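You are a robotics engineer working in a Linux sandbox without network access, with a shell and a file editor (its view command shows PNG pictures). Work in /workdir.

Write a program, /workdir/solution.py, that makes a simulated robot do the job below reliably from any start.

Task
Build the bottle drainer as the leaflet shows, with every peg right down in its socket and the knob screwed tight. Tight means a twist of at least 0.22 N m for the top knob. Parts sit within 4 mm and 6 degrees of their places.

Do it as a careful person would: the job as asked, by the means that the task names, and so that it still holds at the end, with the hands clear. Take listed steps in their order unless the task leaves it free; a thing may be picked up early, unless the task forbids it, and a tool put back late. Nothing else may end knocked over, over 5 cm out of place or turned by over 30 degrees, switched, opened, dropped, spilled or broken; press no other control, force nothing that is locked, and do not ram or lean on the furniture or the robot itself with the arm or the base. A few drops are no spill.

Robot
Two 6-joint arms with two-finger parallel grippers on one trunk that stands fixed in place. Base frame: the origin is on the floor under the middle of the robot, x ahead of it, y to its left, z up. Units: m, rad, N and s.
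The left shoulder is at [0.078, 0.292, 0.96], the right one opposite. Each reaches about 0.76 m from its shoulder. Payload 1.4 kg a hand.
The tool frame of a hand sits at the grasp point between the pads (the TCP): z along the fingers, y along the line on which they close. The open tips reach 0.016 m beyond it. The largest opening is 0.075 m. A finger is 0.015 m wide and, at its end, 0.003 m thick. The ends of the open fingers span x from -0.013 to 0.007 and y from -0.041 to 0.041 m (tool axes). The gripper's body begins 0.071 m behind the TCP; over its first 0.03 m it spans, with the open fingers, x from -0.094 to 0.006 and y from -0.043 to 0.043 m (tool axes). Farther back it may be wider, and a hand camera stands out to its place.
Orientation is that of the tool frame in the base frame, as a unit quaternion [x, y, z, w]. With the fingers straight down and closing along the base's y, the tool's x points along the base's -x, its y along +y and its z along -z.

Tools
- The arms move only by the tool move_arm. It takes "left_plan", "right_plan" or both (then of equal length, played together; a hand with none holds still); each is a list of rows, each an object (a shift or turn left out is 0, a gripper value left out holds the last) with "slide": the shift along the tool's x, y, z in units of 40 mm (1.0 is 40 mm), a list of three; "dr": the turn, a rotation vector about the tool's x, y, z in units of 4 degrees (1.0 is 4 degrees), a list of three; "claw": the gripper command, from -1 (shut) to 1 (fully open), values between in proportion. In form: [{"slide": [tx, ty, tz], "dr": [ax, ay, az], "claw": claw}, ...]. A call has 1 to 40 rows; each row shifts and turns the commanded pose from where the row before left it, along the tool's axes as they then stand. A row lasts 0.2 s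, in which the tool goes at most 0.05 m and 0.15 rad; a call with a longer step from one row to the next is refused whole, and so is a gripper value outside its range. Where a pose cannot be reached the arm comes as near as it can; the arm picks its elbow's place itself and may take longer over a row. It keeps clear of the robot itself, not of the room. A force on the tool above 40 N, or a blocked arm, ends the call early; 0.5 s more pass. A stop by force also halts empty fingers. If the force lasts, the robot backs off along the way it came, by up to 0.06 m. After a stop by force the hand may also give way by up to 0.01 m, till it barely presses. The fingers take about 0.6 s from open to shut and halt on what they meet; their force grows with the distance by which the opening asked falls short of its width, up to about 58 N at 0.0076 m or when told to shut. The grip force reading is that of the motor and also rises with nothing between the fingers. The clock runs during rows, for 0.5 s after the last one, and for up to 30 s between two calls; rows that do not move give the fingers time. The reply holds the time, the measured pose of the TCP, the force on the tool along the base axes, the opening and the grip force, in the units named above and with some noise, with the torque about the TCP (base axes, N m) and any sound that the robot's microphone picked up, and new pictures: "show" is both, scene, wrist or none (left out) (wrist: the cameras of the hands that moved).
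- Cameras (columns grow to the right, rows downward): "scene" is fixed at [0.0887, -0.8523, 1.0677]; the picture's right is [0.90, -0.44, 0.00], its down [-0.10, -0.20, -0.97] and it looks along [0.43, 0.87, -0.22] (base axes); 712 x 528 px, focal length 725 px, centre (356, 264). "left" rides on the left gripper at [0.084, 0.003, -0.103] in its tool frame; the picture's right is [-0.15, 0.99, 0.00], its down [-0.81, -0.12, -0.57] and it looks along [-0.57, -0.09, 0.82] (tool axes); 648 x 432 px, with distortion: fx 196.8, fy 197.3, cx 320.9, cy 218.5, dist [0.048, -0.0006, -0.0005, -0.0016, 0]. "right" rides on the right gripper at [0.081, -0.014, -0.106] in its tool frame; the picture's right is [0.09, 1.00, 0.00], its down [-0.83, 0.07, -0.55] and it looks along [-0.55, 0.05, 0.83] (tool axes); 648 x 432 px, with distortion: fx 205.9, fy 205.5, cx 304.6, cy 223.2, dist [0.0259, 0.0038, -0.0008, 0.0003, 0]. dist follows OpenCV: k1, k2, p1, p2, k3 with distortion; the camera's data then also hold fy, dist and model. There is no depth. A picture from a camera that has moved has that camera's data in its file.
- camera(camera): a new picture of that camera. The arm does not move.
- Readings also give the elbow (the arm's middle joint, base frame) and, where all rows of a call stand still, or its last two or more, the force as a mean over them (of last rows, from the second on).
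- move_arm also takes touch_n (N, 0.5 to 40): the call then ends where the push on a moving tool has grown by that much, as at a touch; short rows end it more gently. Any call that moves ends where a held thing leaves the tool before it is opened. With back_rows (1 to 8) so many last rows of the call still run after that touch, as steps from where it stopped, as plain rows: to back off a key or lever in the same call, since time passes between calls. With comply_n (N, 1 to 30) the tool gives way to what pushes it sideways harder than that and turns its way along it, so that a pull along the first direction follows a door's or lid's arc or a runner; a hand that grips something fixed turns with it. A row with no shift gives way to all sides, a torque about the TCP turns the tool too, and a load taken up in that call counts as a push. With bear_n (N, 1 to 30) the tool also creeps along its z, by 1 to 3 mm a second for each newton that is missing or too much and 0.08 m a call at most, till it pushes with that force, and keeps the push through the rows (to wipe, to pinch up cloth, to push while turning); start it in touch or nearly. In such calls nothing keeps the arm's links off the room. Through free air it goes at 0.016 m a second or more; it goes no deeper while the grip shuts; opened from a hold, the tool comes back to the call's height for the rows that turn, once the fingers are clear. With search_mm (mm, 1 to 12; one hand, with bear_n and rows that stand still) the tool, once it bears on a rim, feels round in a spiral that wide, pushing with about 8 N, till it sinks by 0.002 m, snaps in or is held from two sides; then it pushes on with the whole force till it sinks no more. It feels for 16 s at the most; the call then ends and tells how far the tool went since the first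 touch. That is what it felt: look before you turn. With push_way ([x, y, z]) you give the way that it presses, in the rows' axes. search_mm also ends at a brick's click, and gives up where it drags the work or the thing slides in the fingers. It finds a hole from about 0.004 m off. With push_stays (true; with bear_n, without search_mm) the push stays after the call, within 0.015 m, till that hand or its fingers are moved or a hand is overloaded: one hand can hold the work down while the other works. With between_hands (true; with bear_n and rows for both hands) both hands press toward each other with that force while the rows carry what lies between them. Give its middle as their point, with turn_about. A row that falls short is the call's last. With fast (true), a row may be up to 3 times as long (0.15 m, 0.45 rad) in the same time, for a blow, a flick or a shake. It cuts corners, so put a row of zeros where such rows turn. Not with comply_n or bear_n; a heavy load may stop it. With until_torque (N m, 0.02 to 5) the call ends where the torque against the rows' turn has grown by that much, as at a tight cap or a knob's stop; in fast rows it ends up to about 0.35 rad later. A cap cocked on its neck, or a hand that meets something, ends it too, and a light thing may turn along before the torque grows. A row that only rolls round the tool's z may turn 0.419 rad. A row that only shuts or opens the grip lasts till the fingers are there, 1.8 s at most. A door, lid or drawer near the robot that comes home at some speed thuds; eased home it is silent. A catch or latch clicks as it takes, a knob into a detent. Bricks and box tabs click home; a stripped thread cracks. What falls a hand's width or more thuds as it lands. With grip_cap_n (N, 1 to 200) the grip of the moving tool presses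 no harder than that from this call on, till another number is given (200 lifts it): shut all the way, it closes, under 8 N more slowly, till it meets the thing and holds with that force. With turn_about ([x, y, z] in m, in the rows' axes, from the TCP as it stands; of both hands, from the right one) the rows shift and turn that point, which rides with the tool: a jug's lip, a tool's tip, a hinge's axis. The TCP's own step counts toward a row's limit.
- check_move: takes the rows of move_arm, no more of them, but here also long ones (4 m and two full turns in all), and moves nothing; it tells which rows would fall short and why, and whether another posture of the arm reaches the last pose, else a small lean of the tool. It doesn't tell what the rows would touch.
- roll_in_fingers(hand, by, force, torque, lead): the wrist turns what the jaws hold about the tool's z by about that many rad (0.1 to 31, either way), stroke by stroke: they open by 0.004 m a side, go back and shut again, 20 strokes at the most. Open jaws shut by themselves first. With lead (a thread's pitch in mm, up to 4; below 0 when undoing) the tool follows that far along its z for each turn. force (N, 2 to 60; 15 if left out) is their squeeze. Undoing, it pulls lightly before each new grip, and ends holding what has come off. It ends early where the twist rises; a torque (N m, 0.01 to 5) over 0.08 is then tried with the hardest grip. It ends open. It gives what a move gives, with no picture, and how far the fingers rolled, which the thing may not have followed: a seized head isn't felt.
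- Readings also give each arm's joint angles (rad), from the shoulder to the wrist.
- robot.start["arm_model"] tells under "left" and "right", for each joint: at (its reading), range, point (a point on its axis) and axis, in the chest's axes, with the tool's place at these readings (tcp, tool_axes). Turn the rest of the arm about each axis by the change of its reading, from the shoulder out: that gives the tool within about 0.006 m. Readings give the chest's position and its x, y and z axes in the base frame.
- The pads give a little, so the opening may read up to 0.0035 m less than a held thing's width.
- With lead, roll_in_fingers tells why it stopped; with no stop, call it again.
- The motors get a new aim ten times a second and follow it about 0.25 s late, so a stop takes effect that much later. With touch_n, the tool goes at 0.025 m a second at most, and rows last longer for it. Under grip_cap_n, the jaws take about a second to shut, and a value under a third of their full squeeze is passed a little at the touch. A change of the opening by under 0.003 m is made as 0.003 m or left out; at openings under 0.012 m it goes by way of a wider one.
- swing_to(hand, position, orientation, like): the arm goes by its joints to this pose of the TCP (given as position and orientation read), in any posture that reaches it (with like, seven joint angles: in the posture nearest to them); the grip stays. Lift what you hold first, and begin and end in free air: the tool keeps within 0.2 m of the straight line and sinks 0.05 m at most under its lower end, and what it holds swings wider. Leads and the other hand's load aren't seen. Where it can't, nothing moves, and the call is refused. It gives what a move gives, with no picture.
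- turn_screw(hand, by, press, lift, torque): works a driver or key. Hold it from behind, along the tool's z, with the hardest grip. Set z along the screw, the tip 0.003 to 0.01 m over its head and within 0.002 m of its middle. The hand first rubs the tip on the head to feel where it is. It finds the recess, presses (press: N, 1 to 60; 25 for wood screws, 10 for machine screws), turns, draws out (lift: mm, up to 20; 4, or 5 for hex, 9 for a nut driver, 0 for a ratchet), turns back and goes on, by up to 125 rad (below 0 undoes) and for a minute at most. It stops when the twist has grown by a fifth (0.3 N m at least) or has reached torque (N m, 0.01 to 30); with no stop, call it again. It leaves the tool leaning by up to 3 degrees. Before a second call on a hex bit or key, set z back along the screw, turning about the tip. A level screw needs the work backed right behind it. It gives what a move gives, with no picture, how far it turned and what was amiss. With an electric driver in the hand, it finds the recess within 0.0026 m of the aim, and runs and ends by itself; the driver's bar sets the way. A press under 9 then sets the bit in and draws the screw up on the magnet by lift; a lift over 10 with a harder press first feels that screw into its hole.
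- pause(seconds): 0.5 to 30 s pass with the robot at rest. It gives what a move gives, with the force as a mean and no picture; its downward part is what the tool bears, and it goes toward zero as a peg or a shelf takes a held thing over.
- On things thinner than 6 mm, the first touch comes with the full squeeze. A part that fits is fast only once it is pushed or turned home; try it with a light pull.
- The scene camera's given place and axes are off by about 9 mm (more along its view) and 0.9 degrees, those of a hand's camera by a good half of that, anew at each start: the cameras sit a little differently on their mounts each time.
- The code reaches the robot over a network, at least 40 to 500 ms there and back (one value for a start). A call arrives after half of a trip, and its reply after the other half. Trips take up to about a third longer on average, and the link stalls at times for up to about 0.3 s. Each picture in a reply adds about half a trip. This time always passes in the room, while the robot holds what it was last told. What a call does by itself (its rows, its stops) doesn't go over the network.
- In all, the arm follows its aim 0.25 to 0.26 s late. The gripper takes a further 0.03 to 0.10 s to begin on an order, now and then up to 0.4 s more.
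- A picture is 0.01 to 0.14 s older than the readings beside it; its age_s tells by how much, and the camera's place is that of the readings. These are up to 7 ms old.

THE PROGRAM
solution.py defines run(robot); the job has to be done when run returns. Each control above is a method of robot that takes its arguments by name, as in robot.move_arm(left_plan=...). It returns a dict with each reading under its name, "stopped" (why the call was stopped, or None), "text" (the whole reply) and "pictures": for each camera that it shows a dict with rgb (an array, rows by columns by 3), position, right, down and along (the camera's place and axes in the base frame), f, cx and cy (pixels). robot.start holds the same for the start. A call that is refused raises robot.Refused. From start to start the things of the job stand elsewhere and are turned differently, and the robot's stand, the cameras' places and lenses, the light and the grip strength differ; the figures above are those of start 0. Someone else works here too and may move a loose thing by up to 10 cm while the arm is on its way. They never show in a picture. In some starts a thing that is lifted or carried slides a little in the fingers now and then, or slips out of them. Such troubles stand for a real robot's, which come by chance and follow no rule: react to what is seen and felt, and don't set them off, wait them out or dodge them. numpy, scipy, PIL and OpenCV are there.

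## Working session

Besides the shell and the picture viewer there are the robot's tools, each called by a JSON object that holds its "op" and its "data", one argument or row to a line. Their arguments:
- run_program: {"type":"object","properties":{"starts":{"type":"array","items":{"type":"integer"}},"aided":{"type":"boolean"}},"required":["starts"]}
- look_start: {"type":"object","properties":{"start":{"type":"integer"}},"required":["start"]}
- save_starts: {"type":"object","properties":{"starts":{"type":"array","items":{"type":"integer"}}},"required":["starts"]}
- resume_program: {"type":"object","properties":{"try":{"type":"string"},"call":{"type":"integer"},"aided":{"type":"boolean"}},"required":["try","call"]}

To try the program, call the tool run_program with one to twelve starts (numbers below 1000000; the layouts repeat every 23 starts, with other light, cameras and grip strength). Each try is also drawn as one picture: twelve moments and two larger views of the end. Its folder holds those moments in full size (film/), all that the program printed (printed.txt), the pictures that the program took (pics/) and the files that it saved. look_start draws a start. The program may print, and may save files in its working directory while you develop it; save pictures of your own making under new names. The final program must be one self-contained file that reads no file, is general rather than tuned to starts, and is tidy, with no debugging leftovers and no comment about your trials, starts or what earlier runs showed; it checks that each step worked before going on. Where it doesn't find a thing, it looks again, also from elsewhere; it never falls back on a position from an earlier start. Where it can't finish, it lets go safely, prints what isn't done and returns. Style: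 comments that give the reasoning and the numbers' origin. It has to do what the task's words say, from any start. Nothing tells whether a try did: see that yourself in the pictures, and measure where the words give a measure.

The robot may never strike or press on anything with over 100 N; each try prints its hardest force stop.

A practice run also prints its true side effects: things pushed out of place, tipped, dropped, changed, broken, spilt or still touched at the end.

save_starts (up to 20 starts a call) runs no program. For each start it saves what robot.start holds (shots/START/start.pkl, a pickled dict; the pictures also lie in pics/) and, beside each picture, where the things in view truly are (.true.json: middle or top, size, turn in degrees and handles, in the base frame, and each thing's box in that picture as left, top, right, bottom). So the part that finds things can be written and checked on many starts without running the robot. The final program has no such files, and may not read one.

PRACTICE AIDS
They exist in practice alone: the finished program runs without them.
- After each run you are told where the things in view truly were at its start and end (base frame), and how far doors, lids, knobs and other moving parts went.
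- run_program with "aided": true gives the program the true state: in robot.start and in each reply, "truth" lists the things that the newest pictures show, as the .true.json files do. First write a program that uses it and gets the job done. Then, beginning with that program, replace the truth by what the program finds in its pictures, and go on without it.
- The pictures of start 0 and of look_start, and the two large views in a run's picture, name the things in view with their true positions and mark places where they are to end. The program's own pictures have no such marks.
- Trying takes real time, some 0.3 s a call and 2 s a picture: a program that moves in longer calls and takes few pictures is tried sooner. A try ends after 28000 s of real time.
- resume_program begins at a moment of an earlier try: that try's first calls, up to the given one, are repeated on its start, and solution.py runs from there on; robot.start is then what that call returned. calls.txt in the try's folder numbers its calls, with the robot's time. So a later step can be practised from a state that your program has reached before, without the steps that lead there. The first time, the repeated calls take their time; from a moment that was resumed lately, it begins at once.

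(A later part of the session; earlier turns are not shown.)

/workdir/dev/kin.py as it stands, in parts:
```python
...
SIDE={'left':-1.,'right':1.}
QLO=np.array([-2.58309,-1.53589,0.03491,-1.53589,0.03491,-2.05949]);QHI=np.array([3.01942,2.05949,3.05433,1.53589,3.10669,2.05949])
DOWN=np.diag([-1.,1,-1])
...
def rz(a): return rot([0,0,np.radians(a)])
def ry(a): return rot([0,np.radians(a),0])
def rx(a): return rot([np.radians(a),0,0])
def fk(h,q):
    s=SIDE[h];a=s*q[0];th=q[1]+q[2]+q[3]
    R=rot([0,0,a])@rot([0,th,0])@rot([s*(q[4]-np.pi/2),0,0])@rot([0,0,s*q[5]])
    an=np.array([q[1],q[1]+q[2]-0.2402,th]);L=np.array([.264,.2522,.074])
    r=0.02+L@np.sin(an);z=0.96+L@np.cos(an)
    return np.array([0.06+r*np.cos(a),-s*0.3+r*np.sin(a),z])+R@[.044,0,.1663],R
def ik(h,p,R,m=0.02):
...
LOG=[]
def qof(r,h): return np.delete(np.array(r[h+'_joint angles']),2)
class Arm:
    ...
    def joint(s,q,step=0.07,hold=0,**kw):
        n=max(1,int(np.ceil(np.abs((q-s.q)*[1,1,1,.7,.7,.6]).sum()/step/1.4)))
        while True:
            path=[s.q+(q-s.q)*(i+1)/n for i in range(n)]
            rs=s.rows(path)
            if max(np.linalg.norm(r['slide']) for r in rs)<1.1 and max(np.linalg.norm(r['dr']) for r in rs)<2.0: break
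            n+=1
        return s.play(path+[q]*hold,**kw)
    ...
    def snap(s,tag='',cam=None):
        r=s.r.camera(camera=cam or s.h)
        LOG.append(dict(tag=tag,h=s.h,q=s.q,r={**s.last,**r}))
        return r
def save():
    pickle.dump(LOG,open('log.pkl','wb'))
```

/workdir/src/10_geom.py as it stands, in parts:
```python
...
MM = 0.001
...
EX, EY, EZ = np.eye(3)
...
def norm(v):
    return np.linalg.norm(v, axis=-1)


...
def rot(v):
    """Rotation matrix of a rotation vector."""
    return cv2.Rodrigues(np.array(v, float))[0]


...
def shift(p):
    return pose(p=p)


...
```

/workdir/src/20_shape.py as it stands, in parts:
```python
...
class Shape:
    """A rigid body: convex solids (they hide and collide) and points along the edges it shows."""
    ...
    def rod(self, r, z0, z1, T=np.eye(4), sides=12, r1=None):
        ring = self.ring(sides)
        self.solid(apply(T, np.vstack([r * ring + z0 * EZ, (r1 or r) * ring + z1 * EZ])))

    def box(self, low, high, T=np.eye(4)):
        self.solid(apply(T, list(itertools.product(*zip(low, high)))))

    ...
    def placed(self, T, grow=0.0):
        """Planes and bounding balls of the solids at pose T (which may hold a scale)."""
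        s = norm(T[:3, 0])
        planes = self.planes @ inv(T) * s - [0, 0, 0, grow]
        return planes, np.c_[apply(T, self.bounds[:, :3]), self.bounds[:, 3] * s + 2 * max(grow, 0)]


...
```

View /workdir/dev/a.jpg

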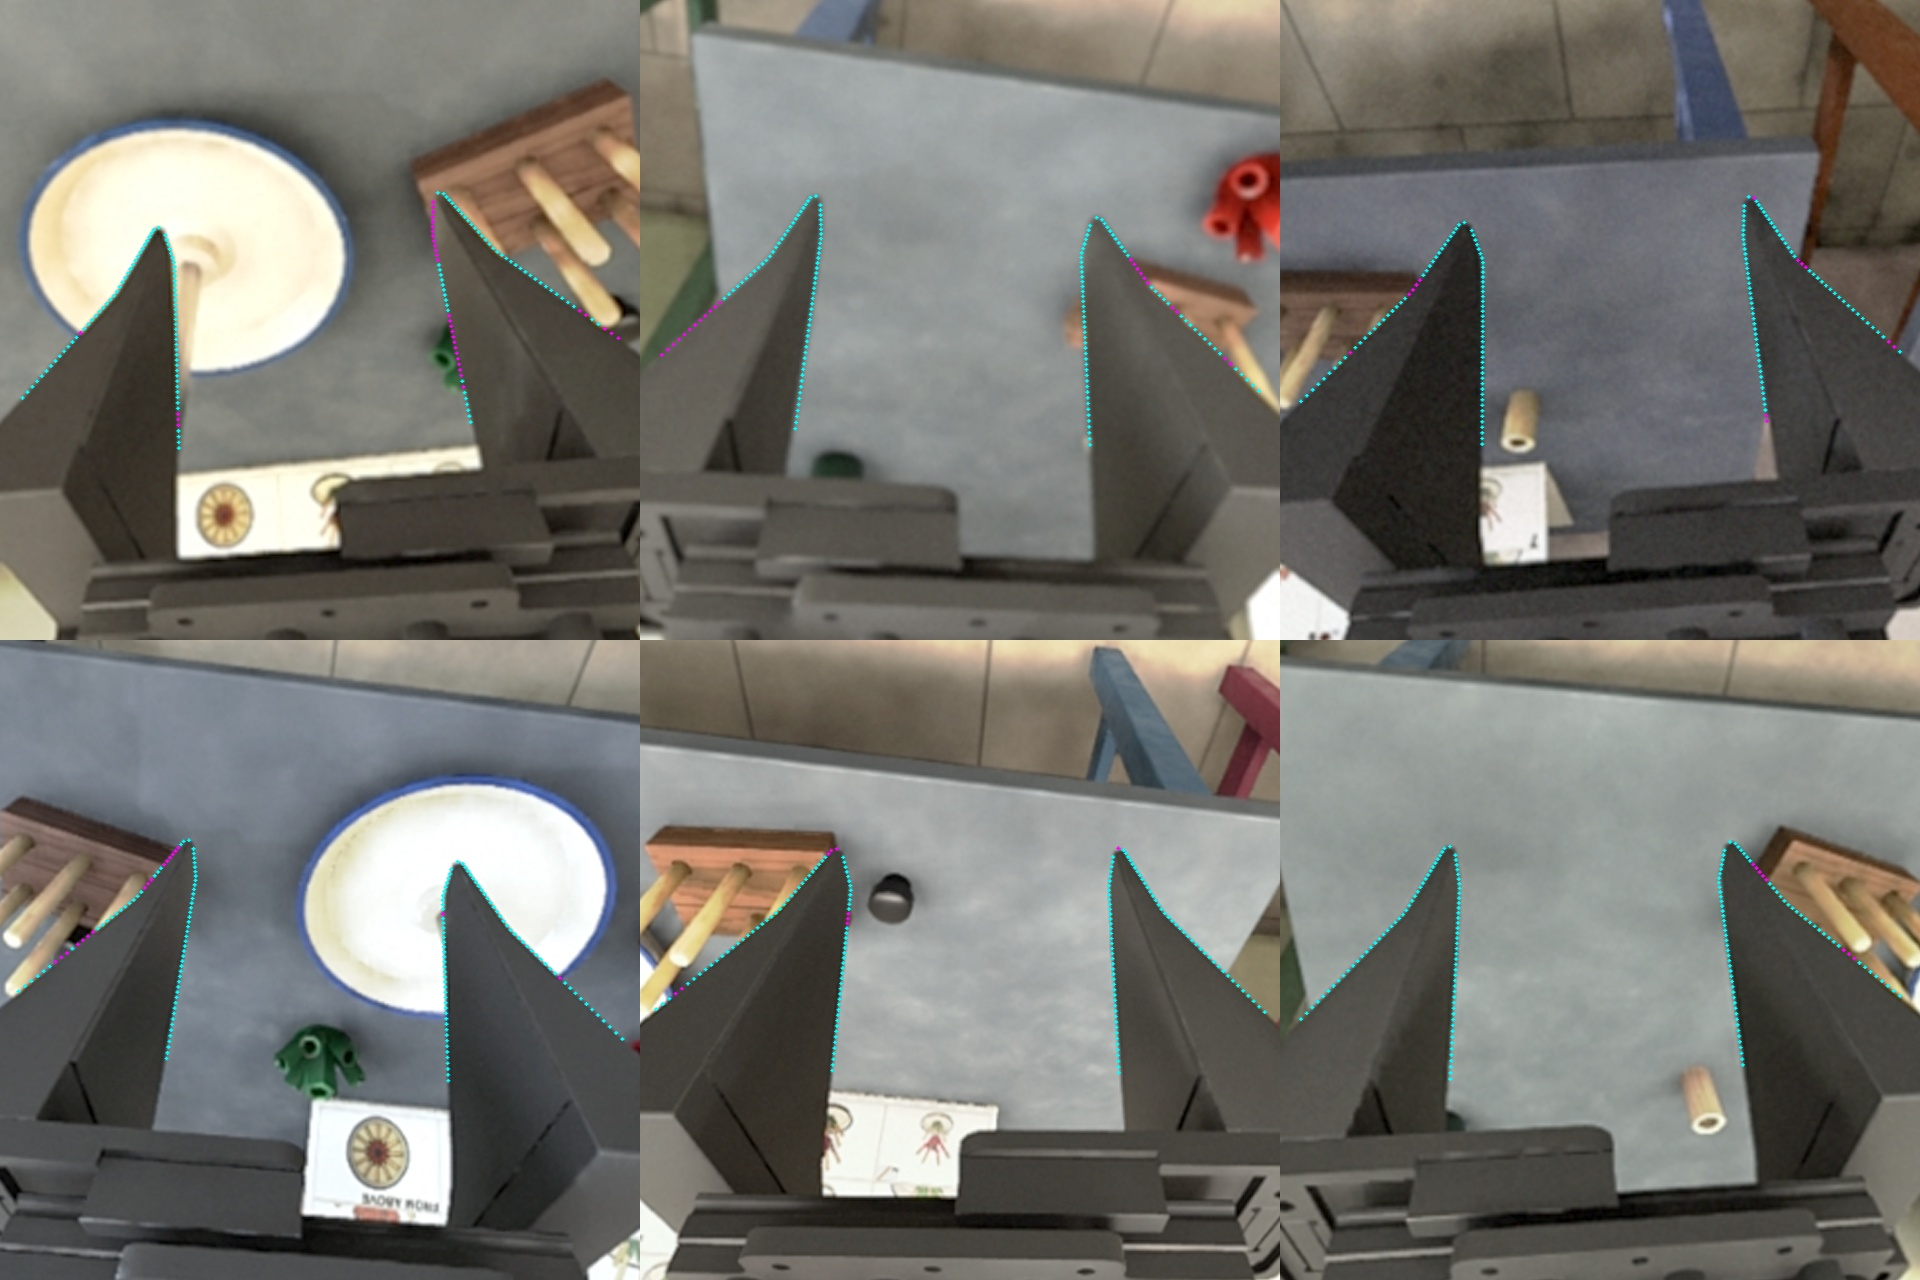

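```bash
cd /workdir && cat > dev/plan0.py <<'E'
def hand_balls(gap,cam):
    B=[]
    for s in(-1,1):
        for z in np.arange(13,-60,-8.):
            u=np.interp(-z,[-15,12,50],[2.3,7.2,23])/2;xb=np.interp(-z,[-15,27,42,52],[-7,-36.5,-58,-94])
            for x in np.linspace(6.4-u*.7,xb+u*.7,2+int((6.4-xb)/max(10,1.5*u))): B.append([x,s*(gap*500+u),z,u+1])
    for x in np.linspace(-8,-80,5):
        for y in np.linspace(-36,36,5): B.append([x,y,-74,19])
    for z in(-100,-120,-140,-166): B.append([-44,0,z,34])
    for t in np.linspace(0,1,8): B.append([*(np.array([-14,0,-110])*(1-t)+t*cam*1e3),8])
    B.append([*(cam*1e3+[7,0,-10]),23])
    return np.array(B)*MM
def balls(a,q):
    s=SIDE[a.h];p,R=fk(a.h,q);az=s*q[0];u=np.array([np.cos(az),np.sin(az),0]);d=lambda t:u*np.sin(t)+EZ*np.cos(t)
    S=np.array([.06,-s*.3,.96])+.02*u;E=S+.264*d(q[1]);J=E+.2522*d(q[1]+q[2]-.2402);th=q[1:4].sum();W=J+.074*d(th)
    L=[[*(S+(E-S)*t),.045] for t in(.4,.6,.8,1)]+[[*(E+(J-E)*t),.042] for t in(.2,.4,.6,.8,1)]+[[*(W+.05*d(th-np.pi/2)),.04]]
    return np.vstack([np.c_[a.hb[:,:3]@R.T+p,a.hb[:,3]],L])
def clear(B,solids,zt):
    planes,bounds=solids
    i,k=np.nonzero(norm(B[:,None,:3]-bounds[:,:3])<B[:,3:]+bounds[:,3]+.04)
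    d=(np.einsum('npj,nj->np',planes[k,:,:3],B[i,:3])+planes[k,:,3]).max(1)-B[i,3]
    return min(d.min(initial=.04),(B[:,2]-B[:,3]).min()-zt)
def route(q0,q1,ok,rng):
    def seg(a,b):
        n=int(np.abs((b-a)*[.6,.6,.45,.25,.2,.15]).sum()/.02)+2
        return all(ok(a+(b-a)*t) for t in np.linspace(0,1,n)[1:])
    if seg(q0,q1): return [q1]
    for i in range(300):
        m=np.clip((q0+q1)/2+rng.normal(size=6)*.2*(1+i/100)+[0,-.2,0,0,0,0],QLO+.05,QHI-.05)
        if m[2]>.4 and ok(m) and seg(q0,m) and seg(m,q1): return [m,q1]
E
cat dev/kin.py src/10_geom.py src/20_shape.py dev/plan0.py > solution.py; cat >> solution.py <<'E'
def run(robot):
    LOG.append(dict(tag='start',r=robot.start));rng=np.random.default_rng(int(robot.start['left_position'][0]*1e4))
    TT=robot.start['truth'];T={t['name']:t for t in TT}
    A={h:Arm(robot,h) for h in SIDE}
    zt=T['drip dish']['foot_top_z'][0]
    S=Shape()
    for t in TT:
        P=shift(t['centre'][:2]+[zt])
        if 'dish' in t['name']: S.rod(.125,0,.04,P);S.rod(.01,0,t['size'][2],P)
        else: S.rod(max(t['size'][:2])/2,0,t['foot_top_z'][1]-zt,P)
    S.box([.76,-1,0],[1.5,1,1.05]);S.box([.55,-1,0],[1.5,-.52,1.05])
    sol=S.placed(np.eye(4))
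    P=np.array([t['centre'] for t in TT if 'peg' in t['name']])
    try:
        for h,a in A.items():
            p,R=fk(h,a.q);pc=robot.start['pictures'][h];a.cam=R.T@(pc['position']-p);a.hb=hand_balls(.075,a.cam)
            a.home=ik(h,np.array([0.28,-SIDE[h]*0.42,1.0]),rz(-SIDE[h]*25)@ry(-10)@DOWN)
            a.joint(a.home,quiet=True,step=.12)
        a.snap('scene','scene')
        for h,a in A.items():
            ok=lambda q:clear(balls(a,q),sol,zt+.03)>0.02
            rack=P[P[:,1]*SIDE[h]<0].mean(0)
            tg=[('dish',np.array(T['drip dish']['centre'])-[0,0,.05],.22,.5)]*17+[('post',np.array(T['drip dish']['centre'])+[0,0,.08],.09,.14)]*2+[('rack',rack,.14,.2)]*2
            tg+=[(n,np.array(T[n]['centre']),.11,.16) for n in('green hub','red hub','wooden spacer') if T[n]['centre'][1]*SIDE[h]<0.1]*2
            Q=[]
            for n,c,d0,d1 in tg:
                az=np.degrees(np.arctan2(c[1]+SIDE[h]*0.3,c[0]-0.06))
                for i in range(3000):
                    R=rz(az+rng.uniform(-60,60))@rx(rng.uniform(-40,40))@ry(-rng.uniform(0,85))@DOWN
                    dr=rot([rng.uniform(-.5,.5),rng.uniform(-.35,-.15),0])@EZ
                    q=ik(h,c-R@(a.cam+dr*rng.uniform(d0,d1)),R,.06)
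                    if q is not None and q[2]>.45 and ok(q): Q.append((n,q));break
            while Q:
                n,q=Q.pop(int(np.argmin([np.abs(q-a.q).sum() for n,q in Q])))
                rt=route(a.q,q,ok,rng)
                if rt is None: continue
                for m in rt: a.joint(m,step=.12,quiet=True,hold=1)
                a.snap(n)
                if len(Q)%9==0:
                    for sg in(1,-1):
                        a.joint(q+sg*np.array([.03,-.04,.05,.05,.05,.05]),quiet=True);a.joint(q,quiet=True,hold=1);a.snap(n+' back')
            for m in route(a.q,a.home,ok,rng): a.joint(m,step=.12)
    finally: save()
E
```

```text
(no output)
```

{"op": "run_program", "data": {
  "starts": [4,11,2,3],
  "aided": true
}}

```text
start 4: the program ran to its end; ended at 247 s after 146 calls; force stops 0; side effects: none; picture: runs/006_start4/film.png
truly, at the start (base frame, m): drip dish middle [0.527, -0.038, 0.812], turned -177.0 degrees; green hub middle [0.632, 0.203, 0.742], turned 110.0 degrees; red hub middle [0.478, -0.244, 0.742], turned -137.0 degrees; drainer peg middle [0.45, 0.266, 0.775], turned 96.0 degrees; drainer peg middle [0.492, 0.288, 0.775], turned 151.0 degrees; drainer peg middle [0.47, 0.228, 0.775], turned 158.0 degrees; drainer peg middle [0.512, 0.25, 0.775], turned -18.0 degrees; drainer peg middle [0.491, 0.19, 0.775], turned 143.0 degrees; drainer peg middle [0.533, 0.212, 0.775], turned 123.0 degrees; drainer peg middle [0.287, -0.221, 0.775], turned 60.0 degrees; drainer peg middle [0.335, -0.223, 0.775], turned -155.0 degrees; drainer peg middle [0.285, -0.264, 0.775], turned -47.0 degrees; drainer peg middle [0.333, -0.266, 0.775], turned -19.0 degrees; drainer peg middle [0.283, -0.307, 0.775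], turned 18.0 degrees; drainer peg middle [0.331, -0.309, 0.775], turned 149.0 degrees; wooden spacer middle [0.535, -0.44, 0.742], turned 101.0 degrees
truly, at the end (base frame, m): drip dish middle [0.527, -0.038, 0.812], turned -177.0 degrees; green hub middle [0.632, 0.203, 0.742], turned 110.0 degrees; red hub middle [0.478, -0.244, 0.742], turned -137.0 degrees; drainer peg middle [0.45, 0.266, 0.775], turned 96.0 degrees; drainer peg middle [0.492, 0.288, 0.775], turned 151.0 degrees; drainer peg middle [0.47, 0.228, 0.775], turned 158.0 degrees; drainer peg middle [0.512, 0.25, 0.775], turned -18.0 degrees; drainer peg middle [0.491, 0.19, 0.775], turned 143.0 degrees; drainer peg middle [0.533, 0.212, 0.775], turned 123.0 degrees; drainer peg middle [0.287, -0.221, 0.775], turned 60.0 degrees; drainer peg middle [0.335, -0.223, 0.775], turned -155.0 degrees; drainer peg middle [0.285, -0.264, 0.775], turned -47.0 degrees; drainer peg middle [0.333, -0.266, 0.775], turned -19.0 degrees; drainer peg middle [0.283, -0.307, 0.775], turned 18.0 degrees; drainer peg middle [0.331, -0.309, 0.775], turned 149.0 degrees; wooden spacer middle [0.535, -0.44, 0.742], turned 101.0 degrees
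 left t 123.6 cmd [0.28 0.42 1.  ] err [-88.8  65.5  28.1] dq [-504  -61  -58  144 -145 -309] F [2.1, 1.3, 0.0] gap 0.075 0.1 None
 right t 246.5 cmd [ 0.28 -0.42  1.  ] err [ 92.5 180.5 -86.5] dq [ 335  118  417 -755 -813 -355] F [0.0, -0.2, -1.1] gap 0.075 0.1 None

start 11: the program ran to its end; ended at 234 s after 155 calls; force stops 0; side effects: none; picture: runs/006_start11/film.png
truly, at the start (base frame, m): drip dish middle [0.475, -0.047, 0.83], turned -98.0 degrees; green hub middle [0.558, 0.22, 0.756], turned -166.0 degrees; red hub middle [0.543, -0.272, 0.756], turned 81.0 degrees; drainer peg middle [0.302, 0.275, 0.791], turned -32.0 degrees; drainer peg middle [0.35, 0.291, 0.791], turned 17.0 degrees; drainer peg middle [0.317, 0.233, 0.791], turned -78.0 degrees; drainer peg middle [0.364, 0.249, 0.791], turned -168.0 degrees; drainer peg middle [0.331, 0.19, 0.791], turned 179.0 degrees; drainer peg middle [0.379, 0.206, 0.791], turned 104.0 degrees; drainer peg middle [0.36, -0.24, 0.791], turned 10.0 degrees; drainer peg middle [0.409, -0.227, 0.791], turned -48.0 degrees; drainer peg middle [0.372, -0.284, 0.791], turned 56.0 degrees; drainer peg middle [0.42, -0.271, 0.791], turned 160.0 degrees; drainer peg middle [0.384, -0.327, 0.791], turned -40.0 degrees; drainer peg middle [0.432, -0.314, 0.791], turned -39.0 degrees; wooden spacer middle [0.67, -0.298, 0.756], turned 100.0 degrees
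truly, at the end (base frame, m): drip dish middle [0.475, -0.047, 0.83], turned -98.0 degrees; green hub middle [0.558, 0.22, 0.756], turned -166.0 degrees; red hub middle [0.543, -0.272, 0.756], turned 81.0 degrees; drainer peg middle [0.302, 0.275, 0.791], turned -32.0 degrees; drainer peg middle [0.35, 0.291, 0.791], turned 17.0 degrees; drainer peg middle [0.317, 0.233, 0.791], turned -78.0 degrees; drainer peg middle [0.364, 0.249, 0.791], turned -168.0 degrees; drainer peg middle [0.331, 0.19, 0.791], turned 179.0 degrees; drainer peg middle [0.379, 0.206, 0.791], turned 104.0 degrees; drainer peg middle [0.36, -0.24, 0.791], turned 10.0 degrees; drainer peg middle [0.409, -0.227, 0.791], turned -48.0 degrees; drainer peg middle [0.372, -0.284, 0.791], turned 56.0 degrees; drainer peg middle [0.42, -0.271, 0.791], turned 160.0 degrees; drainer peg middle [0.384, -0.327, 0.791], turned -40.0 degrees; drainer peg middle [0.432, -0.314, 0.791], turned -39.0 degrees; wooden spacer middle [0.67, -0.298, 0.756], turned 100.0 degrees
 left t 108.8 cmd [0.28 0.42 1.  ] err [ 79.3  -3.3 -40.7] dq [ 145  380 -255   -6   65  110] F [2.3, 0.4, 0.5] gap 0.0749 0.0 None
 right t 234.1 cmd [ 0.28 -0.42  1.  ] err [ -72.6  -51.5 -133.1] dq [-502  452  151 -123 -214  -81] F [0.3, 0.8, -0.5] gap 0.0749 0.0 None

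start 2: the program ran to its end; ended at 186 s after 158 calls; force stops 3, the hardest at 61 N; side effects: the hand isn't clear of bt peg7; picture: runs/006_start2/film.png
truly, at the start (base frame, m): drip dish middle [0.556, 0.007, 0.829], turned -116.0 degrees; green hub middle [0.638, -0.206, 0.749], turned 43.0 degrees; red hub middle [0.648, 0.182, 0.749], turned -68.0 degrees; drainer peg middle [0.433, 0.295, 0.787], turned -148.0 degrees; drainer peg middle [0.487, 0.294, 0.787], turned 114.0 degrees; drainer peg middle [0.432, 0.247, 0.787], turned -175.0 degrees; drainer peg middle [0.486, 0.246, 0.787], turned 117.0 degrees; drainer peg middle [0.431, 0.198, 0.787], turned 33.0 degrees; drainer peg middle [0.485, 0.197, 0.787], turned 51.0 degrees; drainer peg middle [0.456, -0.17, 0.787], turned 16.0 degrees; drainer peg middle [0.506, -0.19, 0.787], turned -23.0 degrees; drainer peg middle [0.438, -0.215, 0.787], turned -133.0 degrees; drainer peg middle [0.489, -0.235, 0.787], turned 2.0 degrees; drainer peg middle [0.421, -0.26, 0.787], turned 99.0 degrees; drainer peg middle [0.471, -0.28, 0.787], turned 19.0 degrees; wooden spacer middle [0.723, -0.314, 0.749], turned 106.0 degrees
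truly, at the end (base frame, m): drip dish middle [0.556, 0.007, 0.829], turned -116.0 degrees; green hub middle [0.638, -0.206, 0.749], turned 43.0 degrees; red hub middle [0.648, 0.182, 0.749], turned -68.0 degrees; drainer peg middle [0.433, 0.295, 0.787], turned -148.0 degrees; drainer peg middle [0.487, 0.294, 0.787], turned 114.0 degrees; drainer peg middle [0.432, 0.247, 0.787], turned -175.0 degrees; drainer peg middle [0.486, 0.246, 0.787], turned 117.0 degrees; drainer peg middle [0.431, 0.198, 0.787], turned 33.0 degrees; drainer peg middle [0.485, 0.197, 0.787], turned 51.0 degrees; drainer peg middle [0.497, -0.45, 0.787], turned -13.0 degrees; drainer peg middle [0.534, -0.489, 0.787], turned -50.0 degrees; drainer peg middle [0.461, -0.482, 0.787], turned -155.0 degrees; drainer peg middle [0.498, -0.522, 0.787], turned -16.0 degrees; drainer peg middle [0.425, -0.515, 0.787], turned 71.0 degrees; drainer peg middle [0.462, -0.555, 0.787], turned -8.0 degrees; wooden spacer middle [0.723, -0.314, 0.749], turned 106.0 degrees
 left t 115.5 cmd [0.381 0.024 1.052] err [ 194.2  -28.3 -135.4] dq [-213  840 -870  -35 -128 -465] F [-0.2, 1.3, -0.2] gap 0.075 0.0 None
 left t 116.3 cmd [0.28 0.42 1.  ] err [ 296.3 -418.4  -82.2] dq [ 1091  1255 -1488  -126   105  -608] F [0.8, -1.7, 0.5] gap 0.075 0.0 None
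 right t 186.3 cmd [ 0.28 -0.42  1.  ] err [ 222.3   15.2 -219.6] dq [  330  1071   668 -2833   445  1644] F [-1.5, -1.3, -0.1] gap 0.0748 0.1 None

start 3: the program ran to its end; ended at 274 s after 159 calls; force stops 0; side effects: none; picture: runs/006_start3/film.png
truly, at the start (base frame, m): drip dish middle [0.462, -0.093, 0.822], turned -29.0 degrees; green hub middle [0.539, 0.405, 0.749], turned 17.0 degrees; red hub middle [0.695, -0.3, 0.749], turned 17.0 degrees; drainer peg middle [0.435, 0.206, 0.784], turned 72.0 degrees; drainer peg middle [0.481, 0.224, 0.784], turned 140.0 degrees; drainer peg middle [0.452, 0.164, 0.784], turned 176.0 degrees; drainer peg middle [0.498, 0.183, 0.784], turned 176.0 degrees; drainer peg middle [0.469, 0.123, 0.784], turned 138.0 degrees; drainer peg middle [0.514, 0.141, 0.784], turned -71.0 degrees; drainer peg middle [0.435, -0.316, 0.784], turned 149.0 degrees; drainer peg middle [0.469, -0.28, 0.784], turned 38.0 degrees; drainer peg middle [0.468, -0.347, 0.784], turned 172.0 degrees; drainer peg middle [0.502, -0.311, 0.784], turned -96.0 degrees; drainer peg middle [0.5, -0.378, 0.784], turned 8.0 degrees; drainer peg middle [0.534, -0.342, 0.784], turned 86.0 degrees; wooden spacer middle [0.62, 0.268, 0.749], turned -124.0 degrees
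truly, at the end (base frame, m): drip dish middle [0.519, -0.043, 0.822], turned -11.0 degrees; green hub middle [0.539, 0.405, 0.749], turned 17.0 degrees; red hub middle [0.695, -0.3, 0.749], turned 17.0 degrees; drainer peg middle [0.435, 0.206, 0.784], turned 72.0 degrees; drainer peg middle [0.481, 0.224, 0.784], turned 140.0 degrees; drainer peg middle [0.452, 0.164, 0.784], turned 176.0 degrees; drainer peg middle [0.498, 0.183, 0.784], turned 176.0 degrees; drainer peg middle [0.469, 0.123, 0.784], turned 138.0 degrees; drainer peg middle [0.514, 0.141, 0.784], turned -71.0 degrees; drainer peg middle [0.435, -0.316, 0.784], turned 149.0 degrees; drainer peg middle [0.469, -0.28, 0.784], turned 38.0 degrees; drainer peg middle [0.468, -0.347, 0.784], turned 172.0 degrees; drainer peg middle [0.502, -0.311, 0.784], turned -96.0 degrees; drainer peg middle [0.5, -0.378, 0.784], turned 8.0 degrees; drainer peg middle [0.534, -0.342, 0.784], turned 86.0 degrees; wooden spacer middle [0.62, 0.268, 0.749], turned -124.0 degrees
 left t 133.6 cmd [0.416 0.407 1.086] err [ 151.4 -301.5   34.3] dq [ 690  556 -619 -411  717  410] F [-3.1, 2.1, -0.7] gap 0.075 0.1 None
 left t 137.8 cmd [0.28 0.42 1.  ] err [ 282.6 -253.8  -32. ] dq [  903   405    90 -1402   573   413] F [3.0, -0.9, 0.2] gap 0.075 0.3 None
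 right t 270.5 cmd [ 0.493 -0.361  1.126] err [-21.6 -13.8  -3.1] dq [-122 -141  278 -278 -190  118] F [2.4, -0.2, 0.7] gap 0.075 0.0 None
 right t 273.4 cmd [ 0.28 -0.42  1.  ] err [ -3.8  11.7 -35.6] dq [-104  -67  214 -175 -216  -49] F [-0.5, -0.4, 0.0] gap 0.075 0.0 None
```

```bash
cd /workdir; ls -lt --time-style=full-iso runs/*/log.pkl | head -4; df -h . | tail -1
```

```text
-rw-r--r-- 1 agent agent 54939910 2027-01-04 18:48:47.565096230 +0000 runs/006_start3/log.pkl
-rw-r--r-- 1 agent agent 54883743 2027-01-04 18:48:29.453097043 +0000 runs/006_start4/log.pkl
-rw-r--r-- 1 agent agent 54921778 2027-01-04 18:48:23.465097312 +0000 runs/006_start11/log.pkl
-rw-r--r-- 1 agent agent 54949752 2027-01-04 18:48:02.701098245 +0000 runs/006_start2/log.pkl
/dev/vda        252G  1.9G   80G   3% /
```

```bash
cd /workdir/dev; cat > t4.py <<'E'
from kin import *
for run in ('006_start11','006_start4','006_start2'):
    L=pickle.load(open(f'/workdir/runs/{run}/log.pkl','rb'))
    prev={};n=0
    for i,e in enumerate(L[1:]):
        if 'taken' in e['r']: continue
        h=e['h'];r=e['r'];p,R=fk(h,e['q']);pm,Rm=fk(h,qof(r,h))
        if h in prev:
            p0,R0,pm0,Rm0,q0,t0=prev[h]
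            exp=pm0+Rm0@R0.T@(p-p0);eR=Rm0@R0.T@R
            d=np.linalg.norm(exp-pm);da=np.degrees(np.linalg.norm(Rot.from_matrix(eR.T@Rm).as_rotvec()))
            if (d>.02 or da>4 or r['stopped']) and n<7:
                n+=1;print(run,i,h,'jump %.3f %.1f'%(d,da),'dt %.1f'%(r['time']-t0),'from',q0.round(2),'cmd',e['q'].round(2),'got',qof(r,h).round(2),r['stopped'],[l for l in r['text'].split('\n') if not l.startswith(('left_','right_','chest','time'))])
        prev[h]=(p,R,pm,Rm,qof(r,h),r['time'])
    if run=='006_start11':
        for e in L[1:45]:
            if 'taken' not in e['r']: print(e['h'],e['r']['time'],e['q'].round(2),((qof(e['r'],e['h'])-e['q'])*1e3).round())
E
python3 t4.py
```

```text
006_start11 57 left jump 0.020 2.3 dt 2.5 from [ 0.87 -0.26  2.31  0.13  1.81  0.86] cmd [ 0.7   0.2   2.35 -0.43  1.53  0.82] got [ 0.71  0.18  2.34 -0.41  1.54  0.83] None ["left joints allow a turn about the tool's z of: [2.967, -1.222]"]
006_start11 66 left jump 0.048 8.1 dt 2.5 from [ 1.13  0.31  2.09 -0.08  1.92  0.04] cmd [1.63 0.41 1.91 0.47 2.5  0.6 ] got [1.46 0.37 1.99 0.27 2.3  0.4 ] None ["left hand out of reach, approached as far as the arm can: row 8 (row 8: the arm would meet the robot's body; short by 0.003 m and 0.0 rad)", "left joints allow a turn about the tool's z of: [0.0, -1.222]"]
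006_start11 89 right jump 0.020 2.7 dt 3.0 from [-0.15  0.3   1.5  -0.64  1.2  -0.15] cmd [ 0.03  0.87  1.49 -0.26  1.53  0.46] got [ 0.02  0.85  1.5  -0.27  1.52  0.45] None ["right joints allow a turn about the tool's z of: [1.571, -2.443]"]
006_start11 111 right jump 0.020 2.2 dt 3.4 from [ 0.43  0.06  1.33  0.38  1.29 -0.41] cmd [ 0.92  0.44  1.98  0.16  1.83 -0.29] got [ 0.92  0.43  1.97  0.16  1.83 -0.29] None ["right joints allow a turn about the tool's z of: [2.443, -1.745]"]
006_start11 113 right jump 0.021 3.5 dt 2.4 from [ 0.92  0.43  1.97  0.16  1.83 -0.29] cmd [ 0.84  0.18  1.9  -0.12  1.97  0.1 ] got [ 0.85  0.2   1.91 -0.1   1.96  0.09] None ["right joints allow a turn about the tool's z of: [1.92, -2.094]"]
006_start11 114 right jump 0.021 4.0 dt 2.6 from [ 0.85  0.2   1.91 -0.1   1.96  0.09] cmd [ 0.89  0.6   1.52  0.28  2.35 -0.07] got [ 0.89  0.59  1.52  0.28  2.35 -0.07] None ["right joints allow a turn about the tool's z of: [2.094, -1.92]"]
006_start11 142 right jump 0.035 10.5 dt 2.6 from [ 1.29 -0.84  2.48  0.73  2.01  0.68] cmd [ 1.32 -0.61  2.94  0.21  2.71  0.84] got [ 1.32 -0.66  2.8   0.37  2.52  0.81] None ["right hand out of reach, approached as far as the arm can: row 9 (row 9: the arm would meet the robot's body; short by 0.01 m and 0.052 rad)", "right joints allow a turn about the tool's z of: [1.222, 0.0]"]
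left 3.1 [-0.5  -0.07  1.8   1.24  1.56 -0.06] [11.  5. -4.  4.  2. 10.]
right 5.1 [-0.5  -0.07  1.8   1.24  1.56 -0.06] [-5.  7. -2.  6.  6. -9.]
left 9.2 [ 0.74  0.34  1.69  0.48  1.71 -0.24] [-10.  -5.   7.   6. -11.  -0.]
left 11.5 [ 0.66  0.33  1.3   0.61  1.42 -0.5 ] [ 6. 12.  3.  0.  8. 10.]
left 13.1 [ 0.74  0.55  1.39  0.39  1.44 -0.36] [  1.  -7. -16.  23.  -5.  -9.]
left 15.6 [ 0.63  0.21  1.28  0.47  1.06 -0.12] [ 12.  23.   2. -11.  16.  -8.]
left 18.0 [ 0.27  0.67  1.42  0.55  0.85 -0.32] [  7. -18.  -0. -15.   9.  12.]
left 20.2 [0.01 0.89 1.26 0.53 0.86 0.02] [ 11. -11.   6.   4.  -5.  -4.]
left 23.0 [-0.2   0.52  1.59  0.4   1.   -0.41] [ 6. 16.  3.  0. -7.  9.]
left 24.9 [ 0.04  0.75  1.54  0.34  0.97 -0.8 ] [ -0. -18.   4.  19.   9.   6.]
left 26.3 [ 0.07  0.71  1.59  0.39  1.02 -0.75] [ -4.  18.  -6.  -7. -13.  -6.]
left 27.7 [ 0.04  0.75  1.54  0.34  0.97 -0.8 ] [  7. -18.   9.   9.   9.   9.]
left 29.2 [ 0.01  0.79  1.49  0.29  0.92 -0.85] [  7. -13.   3.  18.   9.   5.]
left 30.6 [ 0.04  0.75  1.54  0.34  0.97 -0.8 ] [ -6.  22.  -7.  -9. -10. -13.]
left 33.7 [-0.3   0.85  1.38  0.71  0.36 -1.28] [  4. -13.   2.   1.  11.   0.]
left 38.3 [ 0.16  1.3   0.46  1.21  0.66 -0.47] [ -1. -34.  49. -32.  -7.  -6.]
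left 42.2 [ 0.36  0.51  0.82  1.38  1.59 -0.35] [ -5.  -4.  23. -24.  -9.  -6.]
left 45.0 [ 1.    0.48  1.16  1.1   2.07 -0.31] [-2. -2. 22. -6. -9. -9.]
left 47.1 [ 0.8   0.44  1.31  0.85  1.98 -0.5 ] [ 9. 11.  7.  2. 13.  6.]
left 49.7 [0.91 0.68 1.09 1.01 1.78 0.25] [ -2. -22.  18. -11.   7.  -8.]
left 51.9 [0.94 0.73 1.04 1.1  2.2  0.86] [ -2. -13.   8.  -9.  -9. -10.]
left 53.8 [1.01 0.65 1.03 1.34 2.38 0.57] [ -3.   6.  21. -21. -12.   4.]
left 56.5 [1.13 0.43 1.1  0.95 2.01 1.15] [ 3.  9.  0. 15. 10. -1.]
left 58.5 [1.01 0.59 1.28 0.67 1.95 1.  ] [  6. -15. -14.  22.  12.   9.]
left 59.9 [1.04 0.55 1.33 0.72 2.   1.05] [ -3.  19. -12.  -9.  -8. -10.]
left 61.4 [1.01 0.59 1.28 0.67 1.95 1.  ] [  8. -17.  22.   4.  12.  11.]
006_start4 57 left jump 0.166 6.1 dt 2.0 from [1.56 0.37 2.02 1.29 2.93 1.47] cmd [ 1.3   0.73  1.93 -0.27  2.82  0.2 ] got [1.53 0.42 2.02 1.08 2.92 1.3 ] None ["left hand out of reach, approached as far as the arm can: row 3 (row 3: the arm would meet the robot's body; short by 0.008 m and 0.0 rad)", "left joints allow a turn about the tool's z of: [0.873, 0.0]"]
006_start4 62 left jump 0.069 9.1 dt 3.8 from [-0.2   0.53  1.5   0.54  1.16  0.25] cmd [ 0.45  0.47  0.82  1.44  1.4  -0.15] got [ 0.23  0.14  1.07  1.52  1.38 -0.15] None ['left hand out of reach, approached as far as the arm can: row 12 (row 12: joint 4 at its end (1 is at the shoulder); short by 0.005 m and 0.017 rad)', "left joints allow a turn about the tool's z of: [1.92, -2.269]"]
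006_start4 64 left jump 0.020 5.1 dt 1.5 from [ 0.23  0.14  1.07  1.52  1.38 -0.15] cmd [ 0.48  0.43  0.87  1.49  1.45 -0.1 ] got [ 0.24  0.12  1.07  1.52  1.39 -0.15] None ['left hand out of reach, approached as far as the arm can: row 1 (row 1: joint 4 at its end (1 is at the shoulder); short by 0.004 m and 0.017 rad)', "left joints allow a turn about the tool's z of: [1.92, -2.269]"]
006_start4 93 right jump 0.024 3.4 dt 2.3 from [ 0.36  0.39  1.83 -0.24  1.81  0.07] cmd [ 0.27  0.48  2.09 -0.09  1.86  0.52] got [ 0.28  0.46  2.07 -0.08  1.86  0.52] None ["right joints allow a turn about the tool's z of: [1.571, -2.618]"]
006_start4 95 right jump 0.021 3.1 dt 2.1 from [ 0.28  0.46  2.07 -0.08  1.86  0.52] cmd [ 0.25  0.46  2.05 -0.11  1.5   0.45] got [ 0.25  0.46  2.06 -0.09  1.51  0.46] None ["right joints allow a turn about the tool's z of: [1.571, -2.618]"]
006_start4 98 right jump 0.021 2.3 dt 2.4 from [ 0.07 -0.01  1.81 -0.06  1.07  0.21] cmd [ 0.15  0.45  1.95 -0.03  1.1  -0.04] got [ 0.15  0.44  1.94 -0.03  1.1  -0.03] None ["right joints allow a turn about the tool's z of: [2.094, -2.094]"]
006_start4 109 right jump 0.020 3.2 dt 3.6 from [ 0.38  0.08  2.09 -1.36  1.76 -0.52] cmd [-0.08  0.66  2.11 -0.67  2.01 -0.49] got [-0.08  0.65  2.11 -0.68  2.   -0.49] None ["right joints allow a turn about the tool's z of: [2.618, -1.571]"]
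006_start2 60 left jump 0.097 11.7 dt 2.3 from [0.89 0.13 2.2  0.12 2.13 0.88] cmd [ 1.43  0.6   2.08 -0.46  2.65  0.89] got [ 1.17  0.36  2.15 -0.17  2.39  0.88] None ["left hand out of reach, approached as far as the arm can: row 7 (row 7: the arm would meet the robot's body; short by 0.013 m and 0.035 rad)", "left joints allow a turn about the tool's z of: [2.967, -1.047]"]
006_start2 69 left jump 0.078 8.1 dt 2.5 from [1.02 0.82 0.79 0.98 1.81 0.06] cmd [ 0.68  0.84  1.05  0.48  1.77 -0.88] got [ 0.6   1.19  0.33  1.03  1.68 -0.72] None ["left hand out of reach, approached as far as the arm can: row 8 (row 8: the arm can't take that pose from this posture; short by 0.012 m and 0.017 rad)", "left joints allow a turn about the tool's z of: [1.222, 0.0]"]
006_start2 77 left jump 0.215 29.3 dt 1.4 from [ 0.6   1.22  0.33  1.04  1.67 -0.74] cmd [ 0.82  0.35  1.17  1.14  1.79 -0.21] got [ 0.61  1.19  0.3   1.11  1.66 -0.68] None ["left hand out of reach, approached as far as the arm can: row 2 (row 2: the arm can't take that pose from this posture; short by 0.022 m and 0.052 rad)", "left joints allow a turn about the tool's z of: [1.396, 0.0]"]
006_start2 78 left jump 0.406 80.9 dt 0.8 from [ 0.61  1.19  0.3   1.11  1.66 -0.68] cmd [-0.5  -0.07  1.8   1.24  1.56 -0.06] got [ 0.6   1.18  0.31  1.11  1.66 -0.67] None ["left hand out of reach, approached as far as the arm can: row 1 (row 1: the arm can't take that pose from this posture; short by 0.023 m and 0.052 rad)", "left joints allow a turn about the tool's z of: [0.0, 0.0]"]
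006_start2 85 right jump 0.094 16.7 dt 2.2 from [ 0.77 -0.06  2.26  0.14  1.25 -0.47] cmd [ 0.57  0.5   1.9  -0.65  1.35 -0.69] got [ 0.65  0.27  2.04 -0.33  1.3  -0.6 ] None ['right hand out of reach, approached as far as the arm can: row 8 (row 8: the arm would meet the other arm; short by 0.009 m and 0.035 rad)', "right joints allow a turn about the tool's z of: [0.0, -1.396]"]
006_start2 89 right jump 0.329 50.2 dt 1.3 from [ 0.92  0.33  2.14 -0.55  1.92 -0.51] cmd [ 0.78 -0.02  1.92 -0.85  1.58 -0.06] got [ 0.91  0.31  2.1  -0.55  1.88 -0.45] None ['right hand out of reach, approached as far as the arm can: row 2 (row 2: the arm would meet the other arm; short by 0.033 m and 0.105 rad)', "right joints allow a turn about the tool's z of: [2.443, -1.571]"]
006_start2 90 right jump 0.088 16.6 dt 2.8 from [ 0.91  0.31  2.1  -0.55  1.88 -0.45] cmd [ 0.77  0.47  1.92 -0.26  1.81  0.53] got [ 0.71  0.52  2.43 -0.35  2.16  0.34] None ["right joints allow a turn about the tool's z of: [1.745, -2.443]"]
```

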